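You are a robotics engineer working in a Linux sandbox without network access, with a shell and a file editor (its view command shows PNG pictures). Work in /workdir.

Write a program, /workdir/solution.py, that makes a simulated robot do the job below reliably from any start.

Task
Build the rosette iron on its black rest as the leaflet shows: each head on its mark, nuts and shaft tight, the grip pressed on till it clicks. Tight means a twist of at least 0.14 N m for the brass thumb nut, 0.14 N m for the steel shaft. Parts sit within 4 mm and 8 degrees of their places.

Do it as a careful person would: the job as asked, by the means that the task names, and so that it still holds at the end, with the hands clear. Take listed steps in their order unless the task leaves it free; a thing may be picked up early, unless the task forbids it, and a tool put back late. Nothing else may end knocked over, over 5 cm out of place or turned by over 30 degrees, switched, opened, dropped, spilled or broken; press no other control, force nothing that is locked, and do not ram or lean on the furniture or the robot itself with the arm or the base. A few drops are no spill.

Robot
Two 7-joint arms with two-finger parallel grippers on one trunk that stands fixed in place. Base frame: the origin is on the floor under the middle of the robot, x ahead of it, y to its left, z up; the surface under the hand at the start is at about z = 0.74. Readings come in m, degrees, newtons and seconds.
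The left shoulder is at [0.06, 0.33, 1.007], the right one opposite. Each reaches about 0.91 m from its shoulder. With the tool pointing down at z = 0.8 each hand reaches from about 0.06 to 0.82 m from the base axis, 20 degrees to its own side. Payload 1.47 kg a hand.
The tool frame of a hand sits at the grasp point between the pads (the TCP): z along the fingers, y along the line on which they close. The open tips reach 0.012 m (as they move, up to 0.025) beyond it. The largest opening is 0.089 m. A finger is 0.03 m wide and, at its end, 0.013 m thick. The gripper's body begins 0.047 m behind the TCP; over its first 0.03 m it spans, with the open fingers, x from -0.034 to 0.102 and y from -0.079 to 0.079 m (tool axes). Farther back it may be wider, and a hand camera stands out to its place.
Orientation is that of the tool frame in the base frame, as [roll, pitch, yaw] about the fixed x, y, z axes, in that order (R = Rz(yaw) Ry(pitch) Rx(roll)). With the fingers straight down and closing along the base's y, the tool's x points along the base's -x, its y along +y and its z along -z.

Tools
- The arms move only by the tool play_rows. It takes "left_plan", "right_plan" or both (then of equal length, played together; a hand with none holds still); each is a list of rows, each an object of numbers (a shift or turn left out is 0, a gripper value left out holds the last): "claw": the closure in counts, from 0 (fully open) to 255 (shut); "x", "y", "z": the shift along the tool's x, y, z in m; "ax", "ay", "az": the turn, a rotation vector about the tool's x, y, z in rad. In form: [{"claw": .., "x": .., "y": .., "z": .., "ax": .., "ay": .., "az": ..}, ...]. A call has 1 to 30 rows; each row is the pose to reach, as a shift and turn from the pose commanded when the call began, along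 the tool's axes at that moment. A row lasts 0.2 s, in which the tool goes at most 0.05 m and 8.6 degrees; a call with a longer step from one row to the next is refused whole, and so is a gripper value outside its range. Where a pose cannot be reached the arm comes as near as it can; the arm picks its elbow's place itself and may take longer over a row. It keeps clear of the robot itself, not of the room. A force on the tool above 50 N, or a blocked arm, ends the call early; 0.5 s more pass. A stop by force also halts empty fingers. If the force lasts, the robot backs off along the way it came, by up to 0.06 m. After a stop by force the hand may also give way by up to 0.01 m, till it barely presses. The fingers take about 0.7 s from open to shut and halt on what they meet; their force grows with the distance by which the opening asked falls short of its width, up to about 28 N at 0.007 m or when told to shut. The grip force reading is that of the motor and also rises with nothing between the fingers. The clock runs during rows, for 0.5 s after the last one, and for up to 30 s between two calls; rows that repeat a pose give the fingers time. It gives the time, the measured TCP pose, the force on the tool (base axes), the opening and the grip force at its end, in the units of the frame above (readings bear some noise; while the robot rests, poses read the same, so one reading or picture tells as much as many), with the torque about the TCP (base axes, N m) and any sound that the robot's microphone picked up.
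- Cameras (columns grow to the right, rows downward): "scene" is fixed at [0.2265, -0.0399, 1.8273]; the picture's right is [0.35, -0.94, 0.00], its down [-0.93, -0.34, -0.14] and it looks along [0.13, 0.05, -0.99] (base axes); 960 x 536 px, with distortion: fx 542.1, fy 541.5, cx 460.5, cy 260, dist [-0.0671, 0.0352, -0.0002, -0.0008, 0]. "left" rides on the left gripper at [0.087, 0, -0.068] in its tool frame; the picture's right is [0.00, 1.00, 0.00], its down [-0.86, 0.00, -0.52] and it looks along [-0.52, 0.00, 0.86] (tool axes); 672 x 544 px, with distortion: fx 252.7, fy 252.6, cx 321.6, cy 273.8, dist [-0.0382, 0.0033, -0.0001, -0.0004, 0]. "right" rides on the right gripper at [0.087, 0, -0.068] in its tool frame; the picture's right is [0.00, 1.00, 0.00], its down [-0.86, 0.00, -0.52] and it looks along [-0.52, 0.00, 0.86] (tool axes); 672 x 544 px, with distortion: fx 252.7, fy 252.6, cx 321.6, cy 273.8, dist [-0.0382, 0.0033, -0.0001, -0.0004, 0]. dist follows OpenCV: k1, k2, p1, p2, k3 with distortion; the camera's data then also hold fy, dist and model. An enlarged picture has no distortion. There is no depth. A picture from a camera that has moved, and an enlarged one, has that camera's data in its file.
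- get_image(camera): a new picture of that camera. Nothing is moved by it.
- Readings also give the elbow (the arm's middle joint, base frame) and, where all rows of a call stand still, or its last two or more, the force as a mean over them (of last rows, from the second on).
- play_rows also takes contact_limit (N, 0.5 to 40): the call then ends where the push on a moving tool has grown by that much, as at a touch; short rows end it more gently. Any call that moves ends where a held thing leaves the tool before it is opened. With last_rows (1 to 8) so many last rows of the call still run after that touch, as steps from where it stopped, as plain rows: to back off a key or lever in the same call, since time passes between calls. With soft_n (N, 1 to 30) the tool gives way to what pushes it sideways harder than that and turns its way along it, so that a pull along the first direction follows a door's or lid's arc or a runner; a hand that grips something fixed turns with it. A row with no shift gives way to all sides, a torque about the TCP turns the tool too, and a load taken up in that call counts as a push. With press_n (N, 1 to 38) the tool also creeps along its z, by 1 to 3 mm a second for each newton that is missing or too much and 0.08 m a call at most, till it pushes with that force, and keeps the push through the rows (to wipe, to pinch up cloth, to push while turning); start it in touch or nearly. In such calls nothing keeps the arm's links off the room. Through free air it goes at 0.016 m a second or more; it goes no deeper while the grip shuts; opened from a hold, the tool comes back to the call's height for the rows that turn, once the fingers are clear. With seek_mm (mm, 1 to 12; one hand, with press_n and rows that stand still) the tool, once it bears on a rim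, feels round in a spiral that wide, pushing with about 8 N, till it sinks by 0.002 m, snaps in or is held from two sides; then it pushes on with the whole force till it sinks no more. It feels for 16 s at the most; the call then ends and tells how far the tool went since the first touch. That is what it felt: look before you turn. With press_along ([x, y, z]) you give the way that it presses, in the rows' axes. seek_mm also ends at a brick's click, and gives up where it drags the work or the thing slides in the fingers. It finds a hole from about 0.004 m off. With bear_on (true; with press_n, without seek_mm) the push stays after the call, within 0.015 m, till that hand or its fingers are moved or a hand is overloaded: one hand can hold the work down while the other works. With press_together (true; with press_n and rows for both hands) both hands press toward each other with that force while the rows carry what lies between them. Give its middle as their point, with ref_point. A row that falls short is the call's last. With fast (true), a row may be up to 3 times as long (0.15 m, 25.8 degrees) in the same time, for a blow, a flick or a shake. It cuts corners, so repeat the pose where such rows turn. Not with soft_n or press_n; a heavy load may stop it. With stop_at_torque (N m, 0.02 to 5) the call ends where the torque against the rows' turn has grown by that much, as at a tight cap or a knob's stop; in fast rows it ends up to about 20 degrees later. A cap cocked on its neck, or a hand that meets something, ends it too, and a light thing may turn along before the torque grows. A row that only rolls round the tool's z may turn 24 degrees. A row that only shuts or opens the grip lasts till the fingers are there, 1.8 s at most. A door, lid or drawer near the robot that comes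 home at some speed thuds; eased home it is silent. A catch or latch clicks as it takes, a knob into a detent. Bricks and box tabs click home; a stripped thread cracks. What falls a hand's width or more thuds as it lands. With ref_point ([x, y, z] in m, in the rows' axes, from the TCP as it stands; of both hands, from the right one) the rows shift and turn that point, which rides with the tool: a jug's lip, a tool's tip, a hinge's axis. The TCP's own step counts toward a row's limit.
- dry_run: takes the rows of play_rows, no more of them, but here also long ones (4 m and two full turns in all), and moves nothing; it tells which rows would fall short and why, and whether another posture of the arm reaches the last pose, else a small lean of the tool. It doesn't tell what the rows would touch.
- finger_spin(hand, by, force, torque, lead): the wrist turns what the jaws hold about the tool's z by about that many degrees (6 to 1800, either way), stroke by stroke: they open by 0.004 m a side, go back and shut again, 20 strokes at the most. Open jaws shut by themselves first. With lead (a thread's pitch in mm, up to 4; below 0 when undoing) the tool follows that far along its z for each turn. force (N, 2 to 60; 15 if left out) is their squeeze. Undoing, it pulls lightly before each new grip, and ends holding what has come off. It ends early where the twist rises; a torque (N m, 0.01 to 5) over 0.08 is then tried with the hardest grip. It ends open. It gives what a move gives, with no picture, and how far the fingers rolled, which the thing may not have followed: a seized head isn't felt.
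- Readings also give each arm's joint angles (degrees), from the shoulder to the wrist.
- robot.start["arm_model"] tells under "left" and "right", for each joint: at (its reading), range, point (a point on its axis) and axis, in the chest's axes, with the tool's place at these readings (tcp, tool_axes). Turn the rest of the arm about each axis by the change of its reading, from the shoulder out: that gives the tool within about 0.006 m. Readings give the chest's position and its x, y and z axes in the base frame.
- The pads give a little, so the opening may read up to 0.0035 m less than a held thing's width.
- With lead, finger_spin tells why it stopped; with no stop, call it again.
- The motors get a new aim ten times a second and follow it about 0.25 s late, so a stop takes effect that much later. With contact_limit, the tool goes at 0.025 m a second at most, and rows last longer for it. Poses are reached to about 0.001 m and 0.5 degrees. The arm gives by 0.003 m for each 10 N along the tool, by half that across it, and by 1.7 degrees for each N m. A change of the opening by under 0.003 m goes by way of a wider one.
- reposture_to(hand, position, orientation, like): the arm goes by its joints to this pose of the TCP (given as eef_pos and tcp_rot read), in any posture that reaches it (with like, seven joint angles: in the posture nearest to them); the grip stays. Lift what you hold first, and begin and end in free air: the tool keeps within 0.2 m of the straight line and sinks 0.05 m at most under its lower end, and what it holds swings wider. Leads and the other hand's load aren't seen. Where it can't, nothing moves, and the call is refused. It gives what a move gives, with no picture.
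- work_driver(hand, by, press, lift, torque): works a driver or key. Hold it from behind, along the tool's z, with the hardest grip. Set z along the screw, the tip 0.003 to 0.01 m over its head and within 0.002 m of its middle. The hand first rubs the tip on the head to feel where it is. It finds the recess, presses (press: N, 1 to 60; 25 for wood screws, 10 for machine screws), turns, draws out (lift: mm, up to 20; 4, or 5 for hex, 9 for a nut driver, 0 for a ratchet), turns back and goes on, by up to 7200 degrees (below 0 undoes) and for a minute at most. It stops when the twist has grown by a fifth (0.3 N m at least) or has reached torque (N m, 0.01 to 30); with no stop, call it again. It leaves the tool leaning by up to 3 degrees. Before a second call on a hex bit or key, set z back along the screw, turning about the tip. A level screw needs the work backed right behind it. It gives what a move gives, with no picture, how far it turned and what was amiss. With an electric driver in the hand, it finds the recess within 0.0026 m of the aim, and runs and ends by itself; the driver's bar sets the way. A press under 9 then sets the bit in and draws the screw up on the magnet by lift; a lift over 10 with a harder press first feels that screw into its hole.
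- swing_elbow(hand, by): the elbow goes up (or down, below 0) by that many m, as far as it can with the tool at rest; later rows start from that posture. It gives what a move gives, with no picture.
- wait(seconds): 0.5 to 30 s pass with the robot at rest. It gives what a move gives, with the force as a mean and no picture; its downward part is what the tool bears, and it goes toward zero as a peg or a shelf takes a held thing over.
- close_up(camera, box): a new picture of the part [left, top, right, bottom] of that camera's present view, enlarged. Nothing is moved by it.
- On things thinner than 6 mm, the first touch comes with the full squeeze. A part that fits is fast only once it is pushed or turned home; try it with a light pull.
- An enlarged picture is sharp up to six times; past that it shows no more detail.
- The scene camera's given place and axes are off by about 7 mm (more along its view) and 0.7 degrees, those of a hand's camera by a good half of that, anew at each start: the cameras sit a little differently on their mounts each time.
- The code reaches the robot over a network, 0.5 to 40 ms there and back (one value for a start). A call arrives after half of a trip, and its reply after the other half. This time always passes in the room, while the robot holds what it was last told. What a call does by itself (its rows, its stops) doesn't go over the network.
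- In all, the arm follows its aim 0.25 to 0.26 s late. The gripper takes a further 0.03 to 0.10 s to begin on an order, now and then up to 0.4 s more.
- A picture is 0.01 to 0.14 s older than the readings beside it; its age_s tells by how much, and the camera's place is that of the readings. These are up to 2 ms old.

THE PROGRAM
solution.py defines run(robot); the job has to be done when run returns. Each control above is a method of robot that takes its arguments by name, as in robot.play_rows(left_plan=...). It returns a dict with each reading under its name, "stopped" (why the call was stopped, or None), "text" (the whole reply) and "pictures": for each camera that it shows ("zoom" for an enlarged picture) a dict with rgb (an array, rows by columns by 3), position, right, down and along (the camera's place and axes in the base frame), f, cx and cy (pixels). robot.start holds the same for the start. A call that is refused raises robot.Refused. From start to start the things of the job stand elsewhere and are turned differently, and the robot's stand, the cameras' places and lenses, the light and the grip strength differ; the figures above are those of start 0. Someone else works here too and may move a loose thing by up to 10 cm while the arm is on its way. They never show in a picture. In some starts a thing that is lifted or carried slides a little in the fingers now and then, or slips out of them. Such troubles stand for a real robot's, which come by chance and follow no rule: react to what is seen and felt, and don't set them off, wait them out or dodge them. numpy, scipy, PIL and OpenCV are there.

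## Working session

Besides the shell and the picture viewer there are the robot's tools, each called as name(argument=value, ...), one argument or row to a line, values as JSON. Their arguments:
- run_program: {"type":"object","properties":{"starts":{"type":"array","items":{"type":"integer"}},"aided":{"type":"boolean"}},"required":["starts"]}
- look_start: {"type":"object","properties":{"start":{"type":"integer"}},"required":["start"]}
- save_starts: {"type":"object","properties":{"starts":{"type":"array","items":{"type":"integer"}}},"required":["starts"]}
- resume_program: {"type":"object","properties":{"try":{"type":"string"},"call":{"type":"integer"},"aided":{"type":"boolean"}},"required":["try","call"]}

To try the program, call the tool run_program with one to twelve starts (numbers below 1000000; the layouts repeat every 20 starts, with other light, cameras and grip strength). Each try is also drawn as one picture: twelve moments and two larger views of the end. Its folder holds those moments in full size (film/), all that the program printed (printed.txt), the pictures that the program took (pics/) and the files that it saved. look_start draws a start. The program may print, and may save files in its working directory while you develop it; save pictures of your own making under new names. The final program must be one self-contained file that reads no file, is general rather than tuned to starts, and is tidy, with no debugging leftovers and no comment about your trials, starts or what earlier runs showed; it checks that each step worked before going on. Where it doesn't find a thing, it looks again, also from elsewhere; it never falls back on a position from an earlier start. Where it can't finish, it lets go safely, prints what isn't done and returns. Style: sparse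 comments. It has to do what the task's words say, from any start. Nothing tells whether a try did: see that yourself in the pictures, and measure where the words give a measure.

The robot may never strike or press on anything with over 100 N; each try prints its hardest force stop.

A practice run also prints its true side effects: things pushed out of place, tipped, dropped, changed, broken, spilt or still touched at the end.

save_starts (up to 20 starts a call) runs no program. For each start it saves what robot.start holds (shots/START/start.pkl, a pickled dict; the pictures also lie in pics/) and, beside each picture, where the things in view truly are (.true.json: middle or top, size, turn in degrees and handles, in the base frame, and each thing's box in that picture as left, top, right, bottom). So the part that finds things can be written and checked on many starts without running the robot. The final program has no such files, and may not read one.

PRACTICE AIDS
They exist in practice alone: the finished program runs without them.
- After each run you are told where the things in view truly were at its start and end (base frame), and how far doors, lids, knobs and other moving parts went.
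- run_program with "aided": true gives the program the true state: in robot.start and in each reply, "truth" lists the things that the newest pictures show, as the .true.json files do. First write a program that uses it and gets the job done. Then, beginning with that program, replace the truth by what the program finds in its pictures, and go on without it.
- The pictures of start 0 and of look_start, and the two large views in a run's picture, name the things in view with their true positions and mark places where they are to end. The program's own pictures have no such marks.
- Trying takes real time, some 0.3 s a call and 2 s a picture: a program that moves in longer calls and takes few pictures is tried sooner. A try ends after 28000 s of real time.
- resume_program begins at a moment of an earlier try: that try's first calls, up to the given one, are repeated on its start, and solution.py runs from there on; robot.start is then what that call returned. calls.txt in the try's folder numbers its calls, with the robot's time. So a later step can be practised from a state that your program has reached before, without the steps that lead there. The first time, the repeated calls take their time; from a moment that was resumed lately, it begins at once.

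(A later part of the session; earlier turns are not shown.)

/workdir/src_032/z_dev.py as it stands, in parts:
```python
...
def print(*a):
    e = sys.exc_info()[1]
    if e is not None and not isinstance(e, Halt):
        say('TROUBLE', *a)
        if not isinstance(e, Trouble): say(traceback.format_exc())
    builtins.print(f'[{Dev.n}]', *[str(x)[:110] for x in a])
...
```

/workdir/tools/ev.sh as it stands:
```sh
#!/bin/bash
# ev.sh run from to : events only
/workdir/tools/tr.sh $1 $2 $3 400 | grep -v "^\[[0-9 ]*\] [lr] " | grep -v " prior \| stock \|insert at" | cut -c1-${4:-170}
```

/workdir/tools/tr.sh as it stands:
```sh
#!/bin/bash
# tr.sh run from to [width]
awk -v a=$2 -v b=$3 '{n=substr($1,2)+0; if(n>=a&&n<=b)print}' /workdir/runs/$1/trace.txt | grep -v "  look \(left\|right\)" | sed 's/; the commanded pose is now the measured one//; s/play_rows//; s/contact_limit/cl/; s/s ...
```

run_program(
  starts=[112,114,115,116,117,119,120,121,123,124,125,126],
)

```text
start 112: the program ran to its end; ended at 1060 s after 563 calls; force stops 0; side effects: none; picture: runs/033_start112/film.png
truly, at the start (base frame, m): star head middle [0.58, 0.387, 0.778], turned 60.0 degrees; heart head middle [0.368, 0.481, 0.773], turned 130.0 degrees; wheel head middle [0.384, 0.334, 0.776], turned 43.0 degrees; flower head middle [0.612, 0.19, 0.773], turned -140.0 degrees; steel cross middle [0.475, -0.155, 0.763], turned -90.0 degrees; copper splash guard middle [0.704, -0.185, 0.745], turned 102.0 degrees; brass thumb nut middle [0.6, 0.079, 0.746], turned 68.0 degrees; brass thumb nut middle [0.391, -0.318, 0.746], turned 104.0 degrees; brass thumb nut middle [0.441, -0.306, 0.746], turned 138.0 degrees; brass thumb nut middle [0.568, 0.039, 0.746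], turned -93.0 degrees; steel shaft middle [0.585, -0.143, 0.799], turned -90.0 degrees; wooden grip middle [0.334, -0.162, 0.782], turned 157.0 degrees; black iron rest middle [0.45, 0.09, 0.746], turned -90.0 degrees; green drying board middle [0.485, -0.155, 0.759], turned -90.0 degrees; green silicone mat middle [0.5, 0.357, 0.742], turned -83.0 degrees; iron leaflet middle [0.825, 0.089, 0.873], turned -77.0 degrees
truly, at the end (base frame, m): star head middle [0.409, 0.132, 0.782], turned 52.0 degrees; heart head middle [0.406, 0.051, 0.782], turned -89.0 degrees; wheel head middle [0.49, 0.05, 0.782], turned 2.0 degrees; flower head middle [0.49, 0.13, 0.782], turned -149.0 degrees; steel cross middle [0.452, 0.089, 0.81], turned -90.0 degrees; copper splash guard middle [0.451, 0.089, 0.866], turned 146.0 degrees; brass thumb nut middle [0.49, 0.13, 0.805], turned 83.0 degrees; brass thumb nut middle [0.49, 0.05, 0.805], turned 122.0 degrees; brass thumb nut middle [0.411, 0.051, 0.805], turned 149.0 degrees; brass thumb nut middle [0.411, 0.131, 0.805], turned -136.0 degrees; steel shaft middle [0.452, 0.089, 0.864], turned -60.0 degrees; wooden grip middle [0.452, 0.089, 0.914], turned 175.0 degrees; short mould wall middle [0.472, -0.425, 0.779], turned -90.0 degrees; yellow mould pin middle [0.546, -0.406, 0.78], turned -90.0 degrees; long mould wall middle [0.42, -0.48, 0.779], turned -90.0 degrees; yellow mould pin middle [0.546, -0.455, 0.78], turned -90.0 degrees
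[563] The iron is built.
[563] t 1060.5 calls 563 cpu 101

start 114: the program ran to its end; ended at 1141 s after 567 calls; force stops 0; side effects: none; picture: runs/033_start114/film.png
truly, at the start (base frame, m): star head middle [0.659, 0.193, 0.773], turned -45.0 degrees; heart head middle [0.54, 0.26, 0.777], turned 100.0 degrees; wheel head middle [0.399, 0.411, 0.778], turned 77.0 degrees; flower head middle [0.363, 0.216, 0.773], turned 100.0 degrees; steel cross middle [0.557, -0.081, 0.763], turned 178.0 degrees; copper splash guard middle [0.616, -0.321, 0.745], turned 145.0 degrees; brass thumb nut middle [0.677, -0.026, 0.746], turned -105.0 degrees; brass thumb nut middle [0.467, -0.313, 0.746], turned 22.0 degrees; brass thumb nut middle [0.596, -0.224, 0.754], turned 132.0 degrees; brass thumb nut middle [0.383, 0.003, 0.746], turned 100.0 degrees; steel shaft middle [0.635, -0.143, 0.799], turned -90.0 degrees; wooden grip middle [0.658, 0.047, 0.782], turned 140.0 degrees; green silicone mat middle [0.507, 0.362, 0.742], turned -87.0 degrees; black iron rest middle [0.5, 0.09, 0.746], turned -90.0 degrees; green drying board middle [0.535, -0.155, 0.759], turned -90.0 degrees
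truly, at the end (base frame, m): star head middle [0.464, 0.13, 0.782], turned -94.0 degrees; heart head middle [0.454, 0.05, 0.782], turned -93.0 degrees; wheel head middle [0.54, 0.049, 0.782], turned 44.0 degrees; flower head middle [0.54, 0.129, 0.782], turned 89.0 degrees; steel cross middle [0.5, 0.089, 0.81], turned 180.0 degrees; copper splash guard middle [0.499, 0.089, 0.866], turned 177.0 degrees; brass thumb nut middle [0.54, 0.049, 0.805], turned -73.0 degrees; brass thumb nut middle [0.459, 0.05, 0.805], turned 25.0 degrees; brass thumb nut middle [0.462, 0.13, 0.805], turned 147.0 degrees; brass thumb nut middle [0.54, 0.129, 0.805], turned 98.0 degrees; steel shaft middle [0.5, 0.089, 0.864], turned -61.0 degrees; wooden grip middle [0.5, 0.089, 0.914], turned 139.0 degrees; long mould wall middle [0.42, -0.48, 0.779], turned -90.0 degrees; short mould wall middle [0.522, -0.425, 0.779], turned -90.0 degrees; long mould wall middle [0.47, -0.48, 0.779], turned -90.0 degrees; yellow mould pin middle [0.596, -0.406, 0.78], turned -90.0 degrees
[171] a nut on the flower head: the nut is not where it was
[312] a nut on the wheel head: the nut slipped
[338] a nut on the wheel head: the nut is not where it was
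[567] The iron is built.
[567] t 1140.9 calls 567 cpu 128

start 115: the program ran to its end; ended at 998 s after 485 calls; force stops 0; side effects: none; picture: runs/033_start115/film.png
truly, at the start (base frame, m): star head middle [0.519, 0.311, 0.778], turned 135.0 degrees; heart head middle [0.673, 0.177, 0.773], turned -87.0 degrees; wheel head middle [0.396, 0.501, 0.777], turned 152.0 degrees; flower head middle [0.67, 0.455, 0.773], turned -88.0 degrees; steel cross middle [0.367, -0.117, 0.763], turned 120.0 degrees; copper splash guard middle [0.709, -0.14, 0.745], turned 155.0 degrees; brass thumb nut middle [0.416, 0.006, 0.754], turned -155.0 degrees; brass thumb nut middle [0.499, -0.01, 0.754], turned 55.0 degrees; brass thumb nut middle [0.331, 0.096, 0.746], turned -76.0 degrees; brass thumb nut middle [0.49, -0.288, 0.746], turned 15.0 degrees; steel shaft middle [0.585, -0.093, 0.799], turned -90.0 degrees; wooden grip middle [0.401, -0.268, 0.782], turned -109.0 degrees; green silicone mat middle [0.452, 0.399, 0.742], turned -90.0 degrees; black iron rest middle [0.45, 0.14, 0.746], turned -90.0 degrees; green drying board middle [0.485, -0.105, 0.759], turned -90.0 degrees; yellow mould pin middle [0.546, -0.356, 0.78], turned -90.0 degrees
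truly, at the end (base frame, m): star head middle [0.408, 0.179, 0.782], turned 125.0 degrees; heart head middle [0.405, 0.101, 0.782], turned -88.0 degrees; wheel head middle [0.49, 0.1, 0.782], turned 136.0 degrees; flower head middle [0.491, 0.179, 0.782], turned -91.0 degrees; steel cross middle [0.451, 0.14, 0.81], turned -180.0 degrees; copper splash guard middle [0.45, 0.14, 0.866], turned -172.0 degrees; brass thumb nut middle [0.41, 0.18, 0.805], turned -145.0 degrees; brass thumb nut middle [0.49, 0.1, 0.805], turned 63.0 degrees; brass thumb nut middle [0.491, 0.179, 0.805], turned -67.0 degrees; brass thumb nut middle [0.41, 0.101, 0.805], turned 72.0 degrees; steel shaft middle [0.451, 0.14, 0.864], turned -58.0 degrees; wooden grip middle [0.451, 0.14, 0.914], turned -34.0 degrees; short mould wall middle [0.472, -0.375, 0.779], turned -90.0 degrees; yellow mould pin middle [0.546, -0.356, 0.78], turned -90.0 degrees; long mould wall middle [0.42, -0.43, 0.779], turned -90.0 degrees; yellow mould pin middle [0.546, -0.405, 0.78], turned -90.0 degrees
[485] The iron is built.
[485] t 997.9 calls 485 cpu 110

start 116: the program ran to its end; ended at 1080 s after 561 calls; force stops 0; side effects: none; picture: runs/033_start116/film.png
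truly, at the start (base frame, m): star head middle [0.672, 0.319, 0.773], turned -125.0 degrees; heart head middle [0.531, 0.407, 0.778], turned 23.0 degrees; wheel head middle [0.651, 0.152, 0.773], turned -107.0 degrees; flower head middle [0.388, 0.379, 0.778], turned -154.0 degrees; steel cross middle [0.511, -0.187, 0.763], turned 180.0 degrees; copper splash guard middle [0.75, -0.255, 0.745], turned 25.0 degrees; brass thumb nut middle [0.56, -0.328, 0.746], turned -53.0 degrees; brass thumb nut middle [0.613, -0.29, 0.746], turned 111.0 degrees; brass thumb nut middle [0.392, 0.089, 0.746], turned 111.0 degrees; brass thumb nut middle [0.369, -0.296, 0.746], turned 68.0 degrees; steel shaft middle [0.622, -0.132, 0.799], turned -90.0 degrees; wooden grip middle [0.701, 0.225, 0.782], turned 16.0 degrees; green drying board middle [0.522, -0.145, 0.759], turned -90.0 degrees; black iron rest middle [0.5, 0.09, 0.746], turned -90.0 degrees; green silicone mat middle [0.488, 0.321, 0.742], turned -77.0 degrees; short mould wall middle [0.522, -0.425, 0.779], turned -90.0 degrees
truly, at the end (base frame, m): star head middle [0.462, 0.127, 0.782], turned -166.0 degrees; heart head middle [0.455, 0.052, 0.782], turned -94.0 degrees; wheel head middle [0.54, 0.05, 0.782], turned -135.0 degrees; flower head middle [0.54, 0.13, 0.782], turned -152.0 degrees; steel cross middle [0.5, 0.09, 0.81], turned 179.0 degrees; copper splash guard middle [0.5, 0.091, 0.866], turned 71.0 degrees; brass thumb nut middle [0.46, 0.052, 0.805], turned -32.0 degrees; brass thumb nut middle [0.54, 0.05, 0.805], turned 76.0 degrees; brass thumb nut middle [0.54, 0.13, 0.805], turned 106.0 degrees; brass thumb nut middle [0.462, 0.13, 0.805], turned 89.0 degrees; steel shaft middle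 [0.5, 0.09, 0.864], turned -62.0 degrees; wooden grip middle [0.5, 0.09, 0.914], turned -2.0 degrees; long mould wall middle [0.42, -0.48, 0.779], turned -90.0 degrees; short mould wall middle [0.522, -0.425, 0.779], turned -90.0 degrees; long mould wall middle [0.47, -0.48, 0.779], turned -90.0 degrees; yellow mould pin middle [0.596, -0.405, 0.78], turned -90.0 degrees
[561] The iron is built.
[561] t 1080.2 calls 561 cpu 97

start 117: the program ran to its end; ended at 1001 s after 467 calls; force stops 0; side effects: none; picture: runs/033_start117/film.png
truly, at the start (base frame, m): star head middle [0.606, -0.048, 0.773], turned 174.0 degrees; heart head middle [0.398, 0.381, 0.773], turned -45.0 degrees; wheel head middle [0.631, 0.116, 0.773], turned 155.0 degrees; flower head middle [0.498, 0.25, 0.778], turned -14.0 degrees; steel cross middle [0.469, -0.193, 0.763], turned 54.0 degrees; copper splash guard middle [0.645, -0.36, 0.75], turned -79.0 degrees; brass thumb nut middle [0.613, -0.184, 0.754], turned 133.0 degrees; brass thumb nut middle [0.457, -0.429, 0.746], turned 81.0 degrees; brass thumb nut middle [0.348, -0.2, 0.754], turned -31.0 degrees; brass thumb nut middle [0.413, -0.3, 0.754], turned 77.0 degrees; steel shaft middle [0.585, -0.243, 0.799], turned -90.0 degrees; wooden grip middle [0.337, 0.052, 0.782], turned 103.0 degrees; green drying board middle [0.485, -0.255, 0.759], turned -90.0 degrees; black iron rest middle [0.45, -0.01, 0.746], turned -90.0 degrees; yellow mould pin middle [0.546, -0.505, 0.78], turned -90.0 degrees; green silicone mat middle [0.449, 0.187, 0.742], turned -91.0 degrees
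truly, at the end (base frame, m): star head middle [0.412, 0.027, 0.782], turned -162.0 degrees; heart head middle [0.406, -0.05, 0.782], turned -90.0 degrees; wheel head middle [0.491, -0.049, 0.782], turned 133.0 degrees; flower head middle [0.491, 0.031, 0.782], turned -31.0 degrees; steel cross middle [0.452, -0.009, 0.81], turned 90.0 degrees; copper splash guard middle [0.452, -0.009, 0.866], turned -34.0 degrees; brass thumb nut middle [0.411, -0.05, 0.805], turned 116.0 degrees; brass thumb nut middle [0.491, -0.049, 0.805], turned 84.0 degrees; brass thumb nut middle [0.491, 0.031, 0.805], turned 108.0 degrees; brass thumb nut middle [0.411, 0.03, 0.805], turned 94.0 degrees; steel shaft middle [0.452, -0.009, 0.864], turned -51.0 degrees; wooden grip middle [0.452, -0.009, 0.914], turned 118.0 degrees; short mould wall middle [0.472, -0.525, 0.779], turned -90.0 degrees; yellow mould pin middle [0.546, -0.505, 0.78], turned -90.0 degrees; long mould wall middle [0.42, -0.58, 0.779], turned -90.0 degrees; yellow mould pin middle [0.546, -0.555, 0.78], turned -90.0 degrees
[52] the flower head on its mark: the flower is not where it was
[185] a nut on the flower head: the nut slipped
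[199] a nut on the flower head: the nut slipped
[213] a nut on the flower head: the nut slipped
[446] the grip on the shaft: the grip is not where it was
[467] The iron is built.
[467] t 1000.6 calls 467 cpu 143

start 119: the program ran to its end; ended at 1187 s after 570 calls; force stops 0; side effects: none; picture: runs/033_start119/film.png
truly, at the start (base frame, m): star head middle [0.416, 0.263, 0.778], turned -104.0 degrees; heart head middle [0.514, 0.233, 0.773], turned 161.0 degrees; wheel head middle [0.366, 0.482, 0.777], turned 130.0 degrees; flower head middle [0.561, 0.143, 0.773], turned 161.0 degrees; steel cross middle [0.356, -0.283, 0.762], turned 84.0 degrees; copper splash guard middle [0.45, -0.083, 0.753], turned -47.0 degrees; brass thumb nut middle [0.565, 0.07, 0.746], turned -22.0 degrees; brass thumb nut middle [0.569, -0.006, 0.746], turned 86.0 degrees; brass thumb nut middle [0.281, 0.041, 0.746], turned 169.0 degrees; brass thumb nut middle [0.582, -0.119, 0.75], turned 53.0 degrees; steel shaft middle [0.535, -0.143, 0.799], turned -90.0 degrees; wooden grip middle [0.517, 0.069, 0.782], turned -70.0 degrees; green drying board middle [0.435, -0.155, 0.759], turned -90.0 degrees; green silicone mat middle [0.417, 0.354, 0.742], turned -109.0 degrees; black iron rest middle [0.4, 0.09, 0.746], turned -90.0 degrees; yellow mould pin middle [0.496, -0.406, 0.78], turned -90.0 degrees
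truly, at the end (base frame, m): star head middle [0.364, 0.129, 0.782], turned -88.0 degrees; heart head middle [0.356, 0.05, 0.782], turned -90.0 degrees; wheel head middle [0.441, 0.05, 0.782], turned 92.0 degrees; flower head middle [0.44, 0.131, 0.782], turned 152.0 degrees; steel cross middle [0.401, 0.089, 0.81], turned 91.0 degrees; copper splash guard middle [0.401, 0.088, 0.866], turned -16.0 degrees; brass thumb nut middle [0.362, 0.129, 0.805], turned -24.0 degrees; brass thumb nut middle [0.361, 0.05, 0.805], turned 47.0 degrees; brass thumb nut middle [0.44, 0.131, 0.805], turned -134.0 degrees; brass thumb nut middle [0.441, 0.05, 0.805], turned 8.0 degrees; steel shaft middle [0.401, 0.089, 0.864], turned -56.0 degrees; wooden grip middle [0.401, 0.089, 0.914], turned -88.0 degrees; yellow mould pin middle [0.496, -0.406, 0.78], turned -90.0 degrees; short mould wall middle [0.422, -0.425, 0.779], turned -90.0 degrees; yellow mould pin middle [0.496, -0.455, 0.78], turned -90.0 degrees; yellow mould pin middle [0.496, -0.505, 0.78], turned -90.0 degrees
[167] a nut on the flower head: the nut slipped
[406] a nut on the heart head: the nut slipped
[425] a nut on the heart head: the nut slipped
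[570] The iron is built.
[570] t 1187.1 calls 570 cpu 162

start 120: the program ran to its end; ended at 959 s after 474 calls; force stops 0; side effects: none; picture: runs/033_start120/film.png
truly, at the start (base frame, m): star head middle [0.435, 0.372, 0.773], turned -32.0 degrees; heart head middle [0.297, 0.271, 0.776], turned -48.0 degrees; wheel head middle [0.566, 0.244, 0.773], turned 146.0 degrees; flower head middle [0.591, 0.098, 0.773], turned -45.0 degrees; steel cross middle [0.425, -0.255, 0.763], turned -90.0 degrees; copper splash guard middle [0.473, -0.365, 0.753], turned 144.0 degrees; brass thumb nut middle [0.288, -0.052, 0.746], turned -12.0 degrees; brass thumb nut middle [0.324, -0.424, 0.746], turned 118.0 degrees; brass thumb nut middle [0.46, -0.145, 0.754], turned -10.0 degrees; brass thumb nut middle [0.648, -0.335, 0.746], turned 171.0 degrees; steel shaft middle [0.535, -0.243, 0.799], turned -90.0 degrees; wooden grip middle [0.574, -0.055, 0.782], turned 83.0 degrees; green silicone mat middle [0.41, 0.225, 0.742], turned -90.0 degrees; black iron rest middle [0.4, -0.01, 0.746], turned -90.0 degrees; green drying board middle [0.435, -0.255, 0.759], turned -90.0 degrees; iron leaflet middle [0.77, 0.03, 0.873], turned -83.0 degrees
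truly, at the end (base frame, m): star head middle [0.364, 0.031, 0.782], turned -93.0 degrees; heart head middle [0.356, -0.049, 0.782], turned -93.0 degrees; wheel head middle [0.44, -0.05, 0.782], turned 130.0 degrees; flower head middle [0.441, 0.03, 0.782], turned -33.0 degrees; steel cross middle [0.401, -0.011, 0.81], turned -91.0 degrees; copper splash guard middle [0.401, -0.011, 0.866], turned -157.0 degrees; brass thumb nut middle [0.441, 0.03, 0.805], turned 1.0 degrees; brass thumb nut middle [0.361, -0.049, 0.805], turned 158.0 degrees; brass thumb nut middle [0.361, 0.031, 0.805], turned -25.0 degrees; brass thumb nut middle [0.44, -0.05, 0.805], turned 177.0 degrees; steel shaft middle [0.401, -0.011, 0.864], turned -46.0 degrees; wooden grip middle [0.401, -0.011, 0.914], turned 102.0 degrees; yellow mould pin middle [0.496, -0.505, 0.78], turned -90.0 degrees; short mould wall middle [0.422, -0.525, 0.779], turned -90.0 degrees; yellow mould pin middle [0.496, -0.555, 0.78], turned -90.0 degrees; yellow mould pin middle [0.496, -0.605, 0.78], turned -90.0 degrees
[474] The iron is built.
[474] t 958.7 calls 474 cpu 97

start 121: the program ran to its end; ended at 1010 s after 484 calls; force stops 0; side effects: none; picture: runs/033_start121/film.png
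truly, at the start (base frame, m): star head middle [0.638, 0.17, 0.773], turned 166.0 degrees; heart head middle [0.433, 0.445, 0.778], turned -95.0 degrees; wheel head middle [0.654, 0.266, 0.773], turned -11.0 degrees; flower head middle [0.635, 0.081, 0.773], turned -178.0 degrees; steel cross middle [0.484, -0.016, 0.763], turned -78.0 degrees; copper splash guard middle [0.474, -0.176, 0.753], turned 112.0 degrees; brass thumb nut middle [0.549, -0.204, 0.754], turned 149.0 degrees; brass thumb nut middle [0.385, 0.142, 0.746], turned 155.0 degrees; brass thumb nut middle [0.796, -0.11, 0.746], turned -91.0 degrees; brass thumb nut middle [0.721, -0.14, 0.746], turned 41.0 degrees; steel shaft middle [0.61, -0.081, 0.799], turned -87.0 degrees; wooden grip middle [0.678, -0.26, 0.782], turned 58.0 degrees; black iron rest middle [0.5, 0.14, 0.746], turned -90.0 degrees; green drying board middle [0.511, -0.098, 0.759], turned -87.0 degrees; green silicone mat middle [0.534, 0.425, 0.742], turned -83.0 degrees; short mould wall middle [0.522, -0.375, 0.779], turned -90.0 degrees
truly, at the end (base frame, m): star head middle [0.462, 0.178, 0.782], turned -162.0 degrees; heart head middle [0.457, 0.099, 0.782], turned -89.0 degrees; wheel head middle [0.541, 0.1, 0.782], turned -45.0 degrees; flower head middle [0.54, 0.18, 0.782], turned -149.0 degrees; steel cross middle [0.5, 0.139, 0.81], turned -90.0 degrees; copper splash guard middle [0.5, 0.14, 0.866], turned 142.0 degrees; brass thumb nut middle [0.461, 0.18, 0.805], turned 172.0 degrees; brass thumb nut middle [0.54, 0.18, 0.805], turned 155.0 degrees; brass thumb nut middle [0.462, 0.099, 0.805], turned -60.0 degrees; brass thumb nut middle [0.541, 0.1, 0.805], turned 56.0 degrees; steel shaft middle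 [0.5, 0.139, 0.864], turned -52.0 degrees; wooden grip middle [0.5, 0.139, 0.914], turned 101.0 degrees; long mould wall middle [0.42, -0.43, 0.779], turned -90.0 degrees; short mould wall middle [0.522, -0.375, 0.779], turned -90.0 degrees; long mould wall middle [0.47, -0.43, 0.779], turned -90.0 degrees; yellow mould pin middle [0.596, -0.355, 0.78], turned -90.0 degrees
[484] The iron is built.
[484] t 1009.9 calls 484 cpu 103

start 123: the program ran to its end; ended at 1029 s after 494 calls; force stops 0; side effects: none; picture: runs/033_start123/film.png
truly, at the start (base frame, m): star head middle [0.466, 0.361, 0.778], turned 46.0 degrees; heart head middle [0.66, 0.415, 0.773], turned -162.0 degrees; wheel head middle [0.491, 0.528, 0.773], turned 123.0 degrees; flower head middle [0.348, 0.302, 0.776], turned 116.0 degrees; steel cross middle [0.475, -0.105, 0.763], turned -90.0 degrees; copper splash guard middle [0.529, -0.268, 0.745], turned 41.0 degrees; brass thumb nut middle [0.372, 0.023, 0.75], turned -178.0 degrees; brass thumb nut middle [0.429, -0.183, 0.754], turned -179.0 degrees; brass thumb nut middle [0.551, -0.185, 0.754], turned -32.0 degrees; brass thumb nut middle [0.667, -0.176, 0.746], turned -91.0 degrees; steel shaft middle [0.585, -0.093, 0.799], turned -90.0 degrees; wooden grip middle [0.587, 0.108, 0.782], turned 126.0 degrees; green silicone mat middle [0.486, 0.352, 0.742], turned -102.0 degrees; green drying board middle [0.485, -0.105, 0.759], turned -90.0 degrees; black iron rest middle [0.45, 0.14, 0.746], turned -90.0 degrees; yellow mould pin middle [0.546, -0.355, 0.78], turned -90.0 degrees
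truly, at the end (base frame, m): star head middle [0.409, 0.182, 0.782], turned 53.0 degrees; heart head middle [0.404, 0.101, 0.782], turned -92.0 degrees; wheel head middle [0.49, 0.1, 0.782], turned 88.0 degrees; flower head middle [0.49, 0.179, 0.782], turned 88.0 degrees; steel cross middle [0.451, 0.139, 0.81], turned -91.0 degrees; copper splash guard middle [0.45, 0.14, 0.866], turned 70.0 degrees; brass thumb nut middle [0.49, 0.179, 0.805], turned -36.0 degrees; brass thumb nut middle [0.49, 0.1, 0.805], turned -171.0 degrees; brass thumb nut middle [0.411, 0.181, 0.805], turned -23.0 degrees; brass thumb nut middle [0.409, 0.101, 0.805], turned -65.0 degrees; steel shaft middle [0.451, 0.139, 0.864], turned -62.0 degrees; wooden grip middle [0.451, 0.139, 0.914], turned 125.0 degrees; short mould wall middle [0.472, -0.375, 0.779], turned -90.0 degrees; yellow mould pin middle [0.546, -0.355, 0.78], turned -90.0 degrees; long mould wall middle [0.42, -0.43, 0.779], turned -90.0 degrees; yellow mould pin middle [0.546, -0.405, 0.78], turned -90.0 degrees
[297] a nut on the wheel head: the nut is not where it was
[494] The iron is built.
[494] t 1028.9 calls 494 cpu 114

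start 124: the program ran to its end; ended at 1146 s after 606 calls; force stops 0; side effects: none; picture: runs/033_start124/film.png
truly, at the start (base frame, m): star head middle [0.624, 0.196, 0.773], turned 14.0 degrees; heart head middle [0.6, 0.067, 0.773], turned -81.0 degrees; wheel head middle [0.479, 0.279, 0.778], turned 101.0 degrees; flower head middle [0.443, 0.394, 0.773], turned 30.0 degrees; steel cross middle [0.508, -0.29, 0.763], turned 87.0 degrees; copper splash guard middle [0.372, -0.248, 0.753], turned -76.0 degrees; brass thumb nut middle [0.338, -0.112, 0.746], turned 22.0 degrees; brass thumb nut middle [0.631, -0.356, 0.75], turned 91.0 degrees; brass thumb nut middle [0.677, -0.273, 0.746], turned -118.0 degrees; brass thumb nut middle [0.426, -0.407, 0.746], turned 140.0 degrees; steel shaft middle [0.585, -0.243, 0.799], turned -90.0 degrees; wooden grip middle [0.421, -0.332, 0.79], turned -155.0 degrees; green silicone mat middle [0.443, 0.216, 0.742], turned -91.0 degrees; black iron rest middle [0.45, -0.01, 0.746], turned -90.0 degrees; green drying board middle [0.485, -0.255, 0.759], turned -90.0 degrees; yellow mould pin middle [0.546, -0.505, 0.78], turned -90.0 degrees
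truly, at the end (base frame, m): star head middle [0.411, 0.033, 0.782], turned -18.0 degrees; heart head middle [0.404, -0.05, 0.782], turned -90.0 degrees; wheel head middle [0.49, -0.049, 0.782], turned 88.0 degrees; flower head middle [0.49, 0.031, 0.782], turned -30.0 degrees; steel cross middle [0.451, -0.009, 0.81], turned 90.0 degrees; copper splash guard middle [0.45, -0.009, 0.866], turned -45.0 degrees; brass thumb nut middle [0.49, 0.031, 0.805], turned 30.0 degrees; brass thumb nut middle [0.409, -0.05, 0.805], turned 127.0 degrees; brass thumb nut middle [0.41, 0.031, 0.805], turned -105.0 degrees; brass thumb nut middle [0.49, -0.049, 0.805], turned 163.0 degrees; steel shaft middle [0.451, -0.009, 0.864], turned -60.0 degrees; wooden grip middle [0.451, -0.009, 0.914], turned -110.0 degrees; short mould wall middle [0.472, -0.525, 0.779], turned -90.0 degrees; yellow mould pin middle [0.546, -0.505, 0.78], turned -90.0 degrees; long mould wall middle [0.42, -0.58, 0.779], turned -90.0 degrees; yellow mould pin middle [0.546, -0.555, 0.78], turned -90.0 degrees
[235] a nut on the star head: the nut has moved
[606] The iron is built.
[606] t 1145.9 calls 606 cpu 111

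start 125: the program ran to its end; ended at 912 s after 435 calls; force stops 0; side effects: none; picture: runs/033_start125/film.png
truly, at the start (base frame, m): star head middle [0.547, 0.169, 0.773], turned -99.0 degrees; heart head middle [0.455, 0.345, 0.778], turned 71.0 degrees; wheel head middle [0.579, 0.404, 0.773], turned -1.0 degrees; flower head middle [0.363, 0.539, 0.773], turned -103.0 degrees; steel cross middle [0.573, 0.057, 0.759], turned -169.0 degrees; copper splash guard middle [0.439, -0.112, 0.753], turned 48.0 degrees; brass thumb nut middle [0.631, -0.275, 0.746], turned 37.0 degrees; brass thumb nut middle [0.576, -0.189, 0.754], turned -19.0 degrees; brass thumb nut middle [0.638, -0.112, 0.746], turned 28.0 degrees; brass thumb nut middle [0.361, -0.052, 0.754], turned -86.0 degrees; steel shaft middle [0.552, -0.103, 0.799], turned -91.0 degrees; wooden grip middle [0.266, 0.006, 0.782], turned 81.0 degrees; green silicone mat middle [0.404, 0.353, 0.742], turned -85.0 degrees; green drying board middle [0.452, -0.114, 0.759], turned -91.0 degrees; black iron rest middle [0.4, 0.14, 0.746], turned -90.0 degrees; yellow mould pin middle [0.496, -0.355, 0.78], turned -90.0 degrees
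truly, at the end (base frame, m): star head middle [0.364, 0.179, 0.782], turned -89.0 degrees; heart head middle [0.357, 0.099, 0.782], turned -91.0 degrees; wheel head middle [0.441, 0.099, 0.782], turned 0.0 degrees; flower head middle [0.441, 0.18, 0.782], turned -150.0 degrees; steel cross middle [0.401, 0.14, 0.81], turned -180.0 degrees; copper splash guard middle [0.401, 0.14, 0.866], turned 77.0 degrees; brass thumb nut middle [0.362, 0.099, 0.805], turned 67.0 degrees; brass thumb nut middle [0.441, 0.18, 0.805], turned -11.0 degrees; brass thumb nut middle [0.441, 0.099, 0.805], turned 38.0 degrees; brass thumb nut middle [0.361, 0.179, 0.805], turned -68.0 degrees; steel shaft middle [0.401, 0.14, 0.864], turned -59.0 degrees; wooden grip middle [0.401, 0.14, 0.914], turned 82.0 degrees; yellow mould pin middle [0.496, -0.355, 0.78], turned -90.0 degrees; short mould wall middle [0.422, -0.375, 0.779], turned -90.0 degrees; yellow mould pin middle [0.496, -0.405, 0.78], turned -90.0 degrees; yellow mould pin middle [0.496, -0.455, 0.78], turned -90.0 degrees
[435] The iron is built.
[435] t 912.4 calls 435 cpu 93

start 126: the program ran to its end; ended at 988 s after 476 calls; force stops 0; side effects: none; picture: runs/033_start126/film.png
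truly, at the start (base frame, m): star head middle [0.476, 0.278, 0.778], turned -155.0 degrees; heart head middle [0.364, 0.297, 0.778], turned 35.0 degrees; wheel head middle [0.277, 0.281, 0.777], turned 67.0 degrees; flower head middle [0.535, 0.05, 0.773], turned -144.0 degrees; steel cross middle [0.382, -0.196, 0.763], turned 154.0 degrees; copper splash guard middle [0.586, -0.347, 0.749], turned 10.0 degrees; brass thumb nut middle [0.527, -0.426, 0.746], turned 77.0 degrees; brass thumb nut middle [0.582, -0.071, 0.746], turned -124.0 degrees; brass thumb nut middle [0.431, -0.418, 0.746], turned -16.0 degrees; brass thumb nut middle [0.347, -0.408, 0.746], turned 81.0 degrees; steel shaft middle [0.52, -0.219, 0.799], turned -86.0 degrees; wooden grip middle [0.431, 0.143, 0.787], turned -42.0 degrees; yellow mould pin middle [0.496, -0.506, 0.78], turned -90.0 degrees; yellow mould pin middle [0.496, -0.555, 0.78], turned -90.0 degrees; short mould wall middle [0.422, -0.525, 0.779], turned -90.0 degrees; yellow mould pin middle [0.496, -0.605, 0.78], turned -90.0 degrees
truly, at the end (base frame, m): star head middle [0.359, 0.027, 0.782], turned 126.0 degrees; heart head middle [0.357, -0.05, 0.782], turned -91.0 degrees; wheel head middle [0.441, -0.049, 0.782], turned 46.0 degrees; flower head middle [0.44, 0.031, 0.782], turned -91.0 degrees; steel cross middle [0.401, -0.011, 0.81], turned -179.0 degrees; copper splash guard middle [0.401, -0.011, 0.866], turned 51.0 degrees; brass thumb nut middle [0.441, -0.049, 0.805], turned 90.0 degrees; brass thumb nut middle [0.44, 0.031, 0.805], turned -131.0 degrees; brass thumb nut middle [0.361, 0.029, 0.805], turned 25.0 degrees; brass thumb nut middle [0.362, -0.05, 0.805], turned 105.0 degrees; steel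 shaft middle [0.401, -0.011, 0.864], turned -52.0 degrees; wooden grip middle [0.401, -0.011, 0.914], turned -59.0 degrees; yellow mould pin middle [0.496, -0.506, 0.78], turned -90.0 degrees; short mould wall middle [0.422, -0.525, 0.779], turned -90.0 degrees; yellow mould pin middle [0.496, -0.555, 0.78], turned -90.0 degrees; yellow mould pin middle [0.496, -0.605, 0.78], turned -90.0 degrees
[58] the flower head on its mark: the flower is not where it was
[476] The iron is built.
[476] t 988.2 calls 476 cpu 113
```

```bash
cd /workdir && cp -r src src_033 && cat > tools/sum.sh <<'E'
#!/bin/bash
cd /workdir; grep -h " q \[" runs/$1_*/trace.txt | sed -E 's/.* q \[[-0-9, ]+\]//' | sed -E 's/-?[0-9]+(\.[0-9]+)?/N/g' | cut -c1-200 | sort | uniq -c | sort -rn | head -30; grep -c snap runs/$1_*/trace.txt | tr '\n' ' ' | sed 's/runs.[0-9]*_start//g; s/.trace.txt//g'; grep -l "REFUSED\|Traceback" runs/$1_*/trace.txt
E
chmod +x tools/sum.sh; tools/sum.sh 033; echo; tools/ev.sh 033_start117 175 232 150; echo; tools/ev.sh 033_start119 395 470 150
```

```text
   4555  
    155  stopped in row N (right hand): TOUCH got
    150  stopped in row N (left hand): TOUCH got
     77  stopped in row N (right hand): the torque grew by the amount asked; the commanded pose is now the measured one
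     55  stopped in row N (left hand): the torque grew by the amount asked; the commanded pose is now the measured one
      8  heard: snap | stopped in row N (left hand): TOUCH got
      4  stopped in row N (left hand): the held thing left the tool; the commanded pose is now the measured one
      4  heard: snap | stopped in row N (right hand): TOUCH got
      2  stopped in row N (right hand): the held thing left the tool; the commanded pose is now the measured one
      1  heard: thud | stopped (right hand): the held thing left the tool; the commanded pose is now the measured one
112:1 114:1 115:1 116:1 117:1 119:1 120:1 121:1 123:1 124:1 125:1 126:1 
[176 350] HEAD star l -0.6 []
[177 352] DONE star nut cpu 62
[177 352] STEP place flower nut
[181 358] measure nut [ 347.8 -199.5 747.2] yaw -99.4 tilt 0.0 score 0.41 
[184 368] picked left nut [ 0.1 0.1 27.2] yaw -30.0 tilt 180.0 lean 0
[185 370] TROUBLE a nut on the flower head: the nut slipped
[188 373] LOST nut truth [] known [([0.615, -0.184, 0.75], 0, np.float64(2.0)), ([0.457, -0.427, 0.749], 0, np.float64(2.0))]
[190 376] LOST nut truth [] known [([0.616, -0.183, 0.75], 0, np.float64(2.0)), ([0.457, -0.427, 0.749], 0, np.float64(2.0)), ([0.405, -0.175, 0.75], 
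[190 376] STEP place flower nut
[194 381] measure nut [ 404.8 -175.5 760.2] yaw -99.9 tilt 180.0 score 0.40 
[198 396] picked left nut [ 9. 0.1 15.7] yaw -51.1 tilt 35.9 lean 36
[199 401] TROUBLE a nut on the flower head: the nut slipped
[204 406] LOST nut truth [] known [([0.616, -0.183, 0.75], 0, np.float64(2.0)), ([0.457, -0.427, 0.749], 0, np.float64(2.0)), ([0.469, -0.114, 0.75], 
[204 406] STEP place flower nut
[208 413] measure nut [ 476.3 -121.7 751.3] yaw -35.8 tilt 90.3 score 0.28 
[212 428] picked left nut [-0.8 0.1 23.6] yaw 31.9 tilt 89.9 lean 0
[213 430] TROUBLE a nut on the flower head: the nut slipped
[216 433] LOST nut truth [] known [([0.616, -0.183, 0.75], 0, np.float64(2.0)), ([0.457, -0.427, 0.749], 0, np.float64(2.0)), ([0.481, -0.124, 0.749],
[216 433] STEP place flower nut
[221 442] measure nut [ 481.4 -125.3 740.2] yaw -79.9 tilt 0.0 score 0.38 
[224 454] picked left nut [ 6.2 0.1 27.6] yaw -15.4 tilt 179.9 lean 0
[226 457] hold nut [ 6.7 0.2 28. ] yaw -15.4 tilt 179.3 score 1.43 
[226 457] locate flower True [490.1 31.2 748.7] yaw 0.2 tilt 0.1 score 0.37 
[228 464] inserted nut 5.8
[229 465] released nut [490. 30.3 804.7] yaw -60.2 tilt 0.1 lean 1
[231 466] sits True nut [ 0. -0.5 5.9] yaw -0.2 tilt 1.3 
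[231 466] DONE flower nut cpu 106
[231 466] STEP tighten_nut flower nut

[398 807] measure nut [514. 60.6 750.9] yaw -115.0 tilt 89.8 score 0.29 
[404 828] picked right nut [-6. 0.1 23.8] yaw 34.1 tilt 90.2 lean 0
[406 834] TROUBLE a nut on the heart head: the nut slipped
[409 837] LOST nut truth [] known [([0.603, -0.042, 0.75], 0, np.float64(2.0))]
[409 837] STEP place heart nut
[417 848] measure nut [603.9 -43.9 754.2] yaw -179.9 tilt 180.0 score 0.41 
[424 870] picked right nut [ 9.5 0.1 14.8] yaw -17.0 tilt 29.8 lean 30
[425 875] TROUBLE a nut on the heart head: the nut slipped
[430 881] LOST nut truth [] known []
[432 883] LOST nut truth [] known [([0.627, -0.22, 0.75], 0, np.float64(2.0))]
[432 883] STEP place heart nut
[436 888] measure nut [ 627.5 -220.8 740.3] yaw 79.8 tilt 0.0 score 0.55 
[439 898] picked right nut [-1. 0.1 26.2] yaw -0.1 tilt 179.9 lean 0
[441 903] hold nut [-1.3 0.1 26. ] yaw -0.1 tilt 179.4 score 1.66 
[441 903] locate heart True [360.2 49.3 748.9] yaw 0.1 tilt 0.1 score 0.44 
[443 910] inserted nut 6.6
[444 911] released nut [360.4 49.1 805.5] yaw 119.9 tilt 0.2 lean 1
[446 912] sits True nut [ 0.4 -0.6 6.8] yaw -0.0 tilt 0.8 
[446 912] DONE heart nut cpu 150
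[446 912] STEP tighten_nut heart nut
[448 914] locate heart True [360.6 49.4 749. ] yaw 0.1 tilt 0.1 score 0.45 
```

```bash
cd /workdir && python3 - <<'E'
import glob,re
for pre in ('030','032','033'):
    n=m=picks=0; L=[]
    for f in sorted(glob.glob(f'runs/{pre}_*/trace.txt')):
        load=None; prev=''
        for l in open(f):
            if ' picked ' in l: load=l.split()[4]; picks+=1; lean=l.split()[-1]
            if ' released ' in l or 'slipped' in l: load=None
            if 'reposture_to' in l:
                n+=1
                if load: m+=1; L.append((f.split('/')[1][9:],l.split()[0][1:],load,lean,re.search(r'q (\[.*?\])',prev)[1],re.search(r'q (\[.*?\])',l)[1]))
            if ' q [' in l: prev=l
    print(pre,n,m,picks)
    for x in L: print('   ',*x)
E
tools/tr.sh 033_start119 160 172 220
```

```text
030 48 4 151
    100 389 nut 0 [32, -51, -44, 153, -34, 72, -83] [45, 2, -9, 120, 1, 58, -114]
    97 528 grip 0 [-21, -31, 51, 118, 23, 84, -51] [39, 8, 2, 92, 0, 80, -19]
    98 227 nut 0 [-61, -42, 39, 151, 27, 67, -27] [40, -5, 6, 128, 0, 57, 1]
    99 387 nut 3 [23, 17, -1, 97, -1, 63, 31] [20, 3, -10, 127, -64, 25, 88]
032 75 2 154
    106 71 wheel 3 [-20, -56, 25, 156, 21, 80, -4] [42, 23, 1, 87, 5, 81, 26]
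    113 98 wheel 0 [-24, -49, 30, 154, 23, 73, -61] [46, 20, 2, 93, -1, 67, -41]
033 48 2 156
    119 308 nut 3 [21, 17, 2, 98, -2, 62, 30] [19, 4, -10, 127, -65, 25, 89]
    119 406 nut 0 [50, 26, -13, 88, 6, 67, 140] [44, 23, -4, 94, -28, 61, 92]
[160 279] l 3 [566.6 -6.4 815.9] [179.9, 0.1, -45.6] F [-0.2, -0.2, 1.0] Mz -0.03 gap 0.0355 q [40, 36, -7, 92, 6, 52, -16] 
[161 280] l 3 [569.5 -6.6 814.8] [179.9, 0.1, -45.1] F [0.1, -1.0, -0.4] Mz -0.02 gap 0.0355 q [39, 37, -7, 91, 6, 52, -15] 
[162 280] measure nut [568.8 -6.1 739.9] yaw -58.9 tilt 0.0 score 0.39 
[163 289] l 12 [569.1 -6.8 813.5] [-179.8, 0.1, -88.9] F [-0.5, 0.3, -0.6] Mz 0.04 gap 0.0355 q [34, 37, -1, 92, 1, 52, -56] 
[165 292] l 12 {'cl': 4} [569. -6.8 767.6] [-179.8, 0.1, -88.9] F [-0.1, -0.7, 0.3] Mz 0.01 gap 0.0355 q [34, 41, -1, 92, 0, 46, -56] 
[166 294] l 1 [569. -6.8 767.6] [-179.8, 0.1, -88.9] F [0.3, -0.3, 0.0] Mz 0.0 gap 0.0208 q [34, 41, -1, 92, 0, 46, -56] 
[166 294] picked left nut [-0.6 0.9 27.6] yaw -30.0 tilt 179.9 lean 0
[167 297] l 13 [447.8 124. 871.3] [-179.4, -0.3, -75.2] F [0.2, -0.2, -0.1] Mz 0.05 gap 0.0001 q [31, 1, -3, 132, 0, 46, -47] stop 12 : the held thing left the tool
[167 297] TROUBLE a nut on the flower head: the nut slipped
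[168 298] l 1 [447.4 124.1 871.1] [-179.4, -0.3, -75.3] F [0.2, -1.1, -0.3] Mz 0.06 gap 0.0001 q [31, 1, -3, 132, 0, 46, -47] 
[169 299] l 5 [390.3 132.4 951.7] [-179.9, 0.0, -75.6] F [0.0, -0.4, -0.3] Mz 0.04 gap 0.0001 q [32, -15, -1, 135, 0, 60, -44] 
[170 300] l 3 [390.4 132.4 951.5] [-179.9, 0.1, -75.6] F [0.1, 0.2, -0.1] Mz 0.0 gap 0.0001 q [32, -15, -1, 135, 0, 60, -44] 
[171 301] l 3 [389.4 128.8 951.2] [-179.9, 0.1, -75.1] F [0.2, 0.0, 0.4] Mz 0.0 gap 0.0001 q [32, -15, -1, 135, 0, 60, -43] 
[172 301] stock nut 0 nut 0.283 0.041 t0 2.00, nut 0.568 0.070 t0 1.84, nut 0.583 -0.119 t0 1.81
[172 301] LOST nut truth [] known [([0.283, 0.041, 0.75], 0, np.float64(2.0)), ([0.568, 0.07, 0.75], 0, np.float64(1.84)), ([0.583, -0.119, 0.75], 0, np.float64(1.81))]
```

```bash
cd /workdir && tools/build.sh final && awk 'length>120' solution.py | wc -l && grep -n -i "dev\b\|pickle\|open(\|truth\|trial\|debug\|start [0-9]" solution.py; grep -n "print(" solution.py; cat src/a_shapes.py
```

```text
2157 solution.py
0
444:def footprint(view, low, high, step):
505:    grid = footprint(view, [0.1, -0.6], [0.9, 0.6], 1.5 * MM)
554:        self.view, self.grid = view, footprint(view, bench.low, bench.high, 2 * MM)
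2123:                print(f'{what}: {trouble}')
2151:            print(f'Looking round: {trouble}')
2153:        print('Not done: no part of the iron is built.')
2157:    print(f'Not done: {"; ".join(left)}.' if left else 'The iron is built.')
"""Builds the rosette iron on its rest: heads, cross, thumb nuts, shaft, guard and grip."""
from collections import Counter, namedtuple
from contextlib import suppress
from functools import cache, cached_property
from itertools import product

import cv2
import numpy as np
from scipy.optimize import least_squares
from scipy.spatial.transform import Rotation

MM = 0.001
DEG = np.pi / 180
UP = np.array([0.0, 0.0, 1.0])
BENCH, POCKETS = 0.740, 0.7489
HEADS = ('flower', 'wheel', 'star', 'heart')


class Trouble(Exception):
    """A step did not work."""


class Lost(Trouble):
    """A part was not found from anywhere."""


class NoRoom(Trouble):
    """No pose of the hand is both in reach and clear of other things."""


def turn(vector):
    return Rotation.from_rotvec(vector).as_matrix()


def turn_of(matrix):
    return Rotation.from_matrix(matrix).as_rotvec()


def unit(v):
    return v / np.maximum(np.linalg.norm(v, axis=-1, keepdims=True), 1e-12)


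def wrap(angle, period=360):
    return (angle + period / 2) % period - period / 2


def polar(r, angle):
    return np.stack([r * np.cos(angle), r * np.sin(angle)], -1)


def distances(a, b):
    return np.linalg.norm(np.asarray(a)[:, None, :2] - np.asarray(b)[None, :, :2], axis=2)


class Pose:
    def __init__(self, p, R=None):
        self.p = np.array(p, float)
        self.R = np.eye(3) if R is None else R

    def __mul__(self, other):
        return Pose(self.p + self.R @ other.p, self.R @ other.R)

    def inverse(self):
        return Pose(-self.R.T @ self.p, self.R.T)

    def out(self, points):
        return np.asarray(points) @ self.R.T + self.p

    def into(self, points):
        return (np.asarray(points) - self.p) @ self.R

    def raised(self, dz):
        return Pose(self.p + dz * UP, self.R)

    def spun(self, degrees):
        return Pose(self.p, self.R @ turn(UP * degrees * DEG))

    @property
    def yaw(self):
        return np.arctan2(self.R[1, 0], self.R[0, 0]) / DEG

    @property
    def tilt(self):
        return np.arccos(np.clip(self.R[2, 2], -1, 1)) / DEG


def angle_between(a, b):
    return np.linalg.norm(turn_of(a.R @ b.R.T)) / DEG


def upright(p, yaw=0.0):
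    return Pose(p).spun(yaw)


def pointing_down(p, yaw, lean=0.0):
    """A tool pose; a lean above 0 swings the fingers toward the camera's side."""
    return Pose(p, turn(UP * yaw * DEG) @ np.diag([1.0, -1, -1]) @ turn([0, lean * DEG, 0]))


# ---------------------------------------------------------------- the parts, in mm

def circle(r, centre=(0, 0)):
    return polar(r, np.linspace(0, 2 * np.pi, 73)) + centre


def head_outline(kind):
    """Centre line of the rim, and the outer ends of the spokes."""
    a = np.linspace(0, 2 * np.pi, 361)
    if kind == 'flower':
        return polar(15.4 + 13.5 * np.abs(np.cos(3 * a)) ** 0.5, a), polar(17, np.arange(30, 360, 60) * DEG)
    if kind == 'wheel':
        return circle(28.95), polar(28, np.arange(0, 360, 45) * DEG)
    if kind == 'star':
        corners = polar(np.resize([28.95, 14.5], 11), np.arange(11) * 36 * DEG)
        return corners, corners[1::2]
    length = 13 * np.cos(a) - 5 * np.cos(2 * a) - 2 * np.cos(3 * a) - np.cos(4 * a)
    return np.c_[1.67 * length - 1.1, 27.85 * np.sin(a) ** 3], np.array([[-6, 21], [-6, -21]])


def resample(line, step):
    line = np.asarray(line, float)
    run = np.r_[0, np.cumsum(np.linalg.norm(np.diff(line, axis=0), axis=1))]
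    marks = np.linspace(0, run[-1], max(2, int(round(run[-1] / step)) + 1))
    ends = np.stack([np.interp(marks, run, column) for column in line.T], -1)
    return (ends[1:] + ends[:-1]) / 2, unit(np.diff(ends, axis=0))


class Shape:
    """A turned body (z, r) with sharp edges on level faces."""

    def __init__(self, profile, period=None, reach=None, sides=(0, 0), hollow=(0, 0)):
        self.profile, self.hollow = np.array(profile, float) * MM, np.array(hollow) * MM
        self.height = self.profile[-1, 0]
        self.reach = self.profile[:, 1].max() if reach is None else reach * MM
        self.period = period
        self.edges = np.zeros((0, 7))
        spots, slopes = resample(self.profile, 2 * MM)
        keep = (slopes[:, 0] > 0.5) & (spots[:, 0] > sides[0] * MM) & (spots[:, 0] < sides[1] * MM)
        self.sides = np.c_[spots[keep], slopes[keep, 1] / slopes[keep, 0]]

    def edge(self, line, z, face=0, offset=0.0, step=1.5):
        """An edge; a bare steel face to the left of the line looks up (1) or down (-1)."""
        spots, along = resample(line, step)
        spots = spots + offset * np.c_[along[:, 1], -along[:, 0]]
        n = len(spots)
        rows = np.c_[spots * MM, np.full(n, z * MM), along, np.zeros(n), np.full(n, face)]
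        self.edges = np.vstack([self.edges, rows])
        return self

    @cached_property
    def cloud(self):
        spots = np.vstack([resample(np.vstack([self.profile, [self.height, 0]]), 3 * MM)[0], self.profile])
        rings = [np.c_[circle(r)[::2], np.full(37, z)] for z, r in spots]
        return np.vstack(rings + [self.edges[:, :3]])

    def attitudes(self, tilts, step):
        """Orientations at these tilts, leaning every way and rolled about the shape's own axis."""
        return [turn(UP * way * DEG) @ turn([0, tilt * DEG, 0]) @ turn(UP * roll * DEG)
                for tilt in tilts for way in range(0, 360 if tilt % 180 else 1, step)
                for roll in range(0, self.period or 1, step)]

    def inside(self, points):
        z, r = points[..., 2], np.hypot(points[..., 0], points[..., 1])
        solid = r < np.interp(z, *self.profile.T, left=0, right=0) - 0.25 * MM
        return solid & ((z > self.hollow[0]) | (r >= self.hollow[1]))

    def contour(self, eye):
        """Visible edge points from eye, the normals of their sight planes, and their faces."""
        sideways = 0 if self.period else 0.7 * np.hypot(eye[0], eye[1])
        edges = self.edges[self.edges[:, 6] * (eye[2] - self.edges[:, 2]) >= -sideways]
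        points, faces = edges[:, :3], edges[:, 6]
        normals = unit(np.cross(edges[:, 3:6], eye - points))
        z, r, slope = self.sides.T
        cosine = (r + slope * (eye[2] - z)) / max(np.hypot(eye[0], eye[1]), 1e-6)
        ok = np.abs(cosine) < 0.98
        for sign in (-1, 1):
            angle = np.arctan2(eye[1], eye[0]) + sign * np.arccos(cosine[ok])
            points = np.vstack([points, np.c_[polar(r[ok], angle), z[ok]]])
            normals = np.vstack([normals, unit(np.c_[polar(1, angle), -slope[ok]])])
            faces = np.r_[faces, np.zeros(ok.sum())]
        steps = np.r_[1, 2, 3:70:3][:, None] * MM
        seen = ~self.inside(points[:, None] + steps * unit(eye - points)[:, None]).any(1)
        if not self.period and abs(unit(eye)[2]) < 0.35:
            cells = np.round(points[seen] @ np.c_[unit(np.cross(eye, UP)), UP] / MM) @ [1, 1000]
            seen = np.nonzero(seen)[0][np.unique(cells, return_index=True)[1]]
        return points[seen], normals[seen], faces[seen]


def head_shape(kind):
    period = {'flower': 60, 'wheel': 45, 'star': 72, 'heart': 360}[kind]
    shape = Shape([(0, 6), (45.9, 6), (46, 3), (64.5, 3), (66, 1.8)], period, 30, (24, 46))
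    rim, spokes = head_outline(kind)
    lines = [rim] + [np.array([7 * unit(end), end - unit(end)]) for end in spokes]
    for (z, face), line, way in product(((14, 1), (0, -1)), lines, (1, -1)):
        shape.edge(line[::way], z, face, offset=0.9, step=2)
    return shape.edge(circle(5.9), 46, 1, step=1).edge(circle(1.9), 66, step=0.6)


def cross_shape():
    shape = Shape([(0, 10), (17.9, 10), (18, 4), (28.5, 4), (30, 3)], 90, 67)
    end = polar(10.3, np.linspace(-90, 90, 7) * DEG) + [56.57, 0]
    for (z, face), angle in product(((4, 1), (0, -1)), (45, 135, 225, 315)):
        R = turn(UP * angle * DEG)[:2, :2]
        shape.edge(np.vstack([[12, -10.3], end, [12, 10.3]]) @ R.T, z, face, step=2.5)
        shape.edge(circle(4.25, [56.57, 0])[::-1] @ R.T, z, face, step=1.2)
    return shape.edge(circle(9.8), 18)


def turned_shapes():
    nut = Shape([(0, 7.3), (0.7, 8), (2.3, 8), (2.4, 9.8), (3.2, 10.6), (11.2, 10.6), (12, 9.8)], sides=(1, 11))
    for r, z in ((3.75, 0), (7.2, 0), (8, 2.3), (10.6, 3.2), (10.6, 11.2), (9.8, 12), (7.2, 12), (3.75, 12)):
        nut.edge(circle(r), z, step=0.5 if r < 8 else 1)
    shaft = Shape([(0, 8.5), (1.9, 8.5), (2, 11.5), (14, 11.5), (14.1, 8.5), (15, 8.5), (15.1, 6.5), (55.5, 6.5),
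                   (55.6, 3.8), (99, 3.8), (102, 2.3)], sides=(2.5, 99))
    for r, z, face, step in ((8.5, 0, -1, 1), (11.5, 2, -1, 1), (11.5, 13.8, 1, 1), (6.5, 55.5, 1, 0.8),
                             (2.3, 102, 1, 0.6)):
        shaft.edge(circle(r), z, face, step=step)
    guard = Shape([(0, 28), (8, 28), (10, 26)], sides=(0, 8), hollow=(8.2, 26.6))
    for r, z, face in ((4.45, 8, -1), (26.4, 0, -1), (28, 0, 0), (28, 8, 0), (26, 10, 0), (4.45, 10, 0)):
        guard.edge(circle(r), z, face, step=0.6 if r < 8 else 2)
    grip = Shape([(0, 10.4), (11.5, 10.4), (11.6, 9.5), (30, 11.7), (45, 13), (64.5, 13.5), (76, 11.5), (84, 5.5)],
                 sides=(1, 84))
    for r, z in ((10.4, 0), (10.2, 11.5), (11.5, 76)):
        grip.edge(circle(r), z, step=1.2)
    return {'nut': nut, 'shaft': shaft, 'guard': guard, 'grip': grip}


def marks_shape():
    shape = Shape([(0, 0), (0.1, 0)], 360, 113)
    for kind, seat in SEATS.items():
        shape.edge(0.85 * head_outline(kind)[0] + seat.p[:2] / MM, 0)
    return shape


SEATS = {kind: Pose([x * MM, y * MM, 0]) for kind, (x, y) in zip(HEADS, ((40, 40), (40, -40), (-40, 40), (-40, -40)))}
MARKS = marks_shape()
SHAPES = {kind: head_shape(kind) for kind in HEADS} | {'cross': cross_shape()} | turned_shapes()
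```

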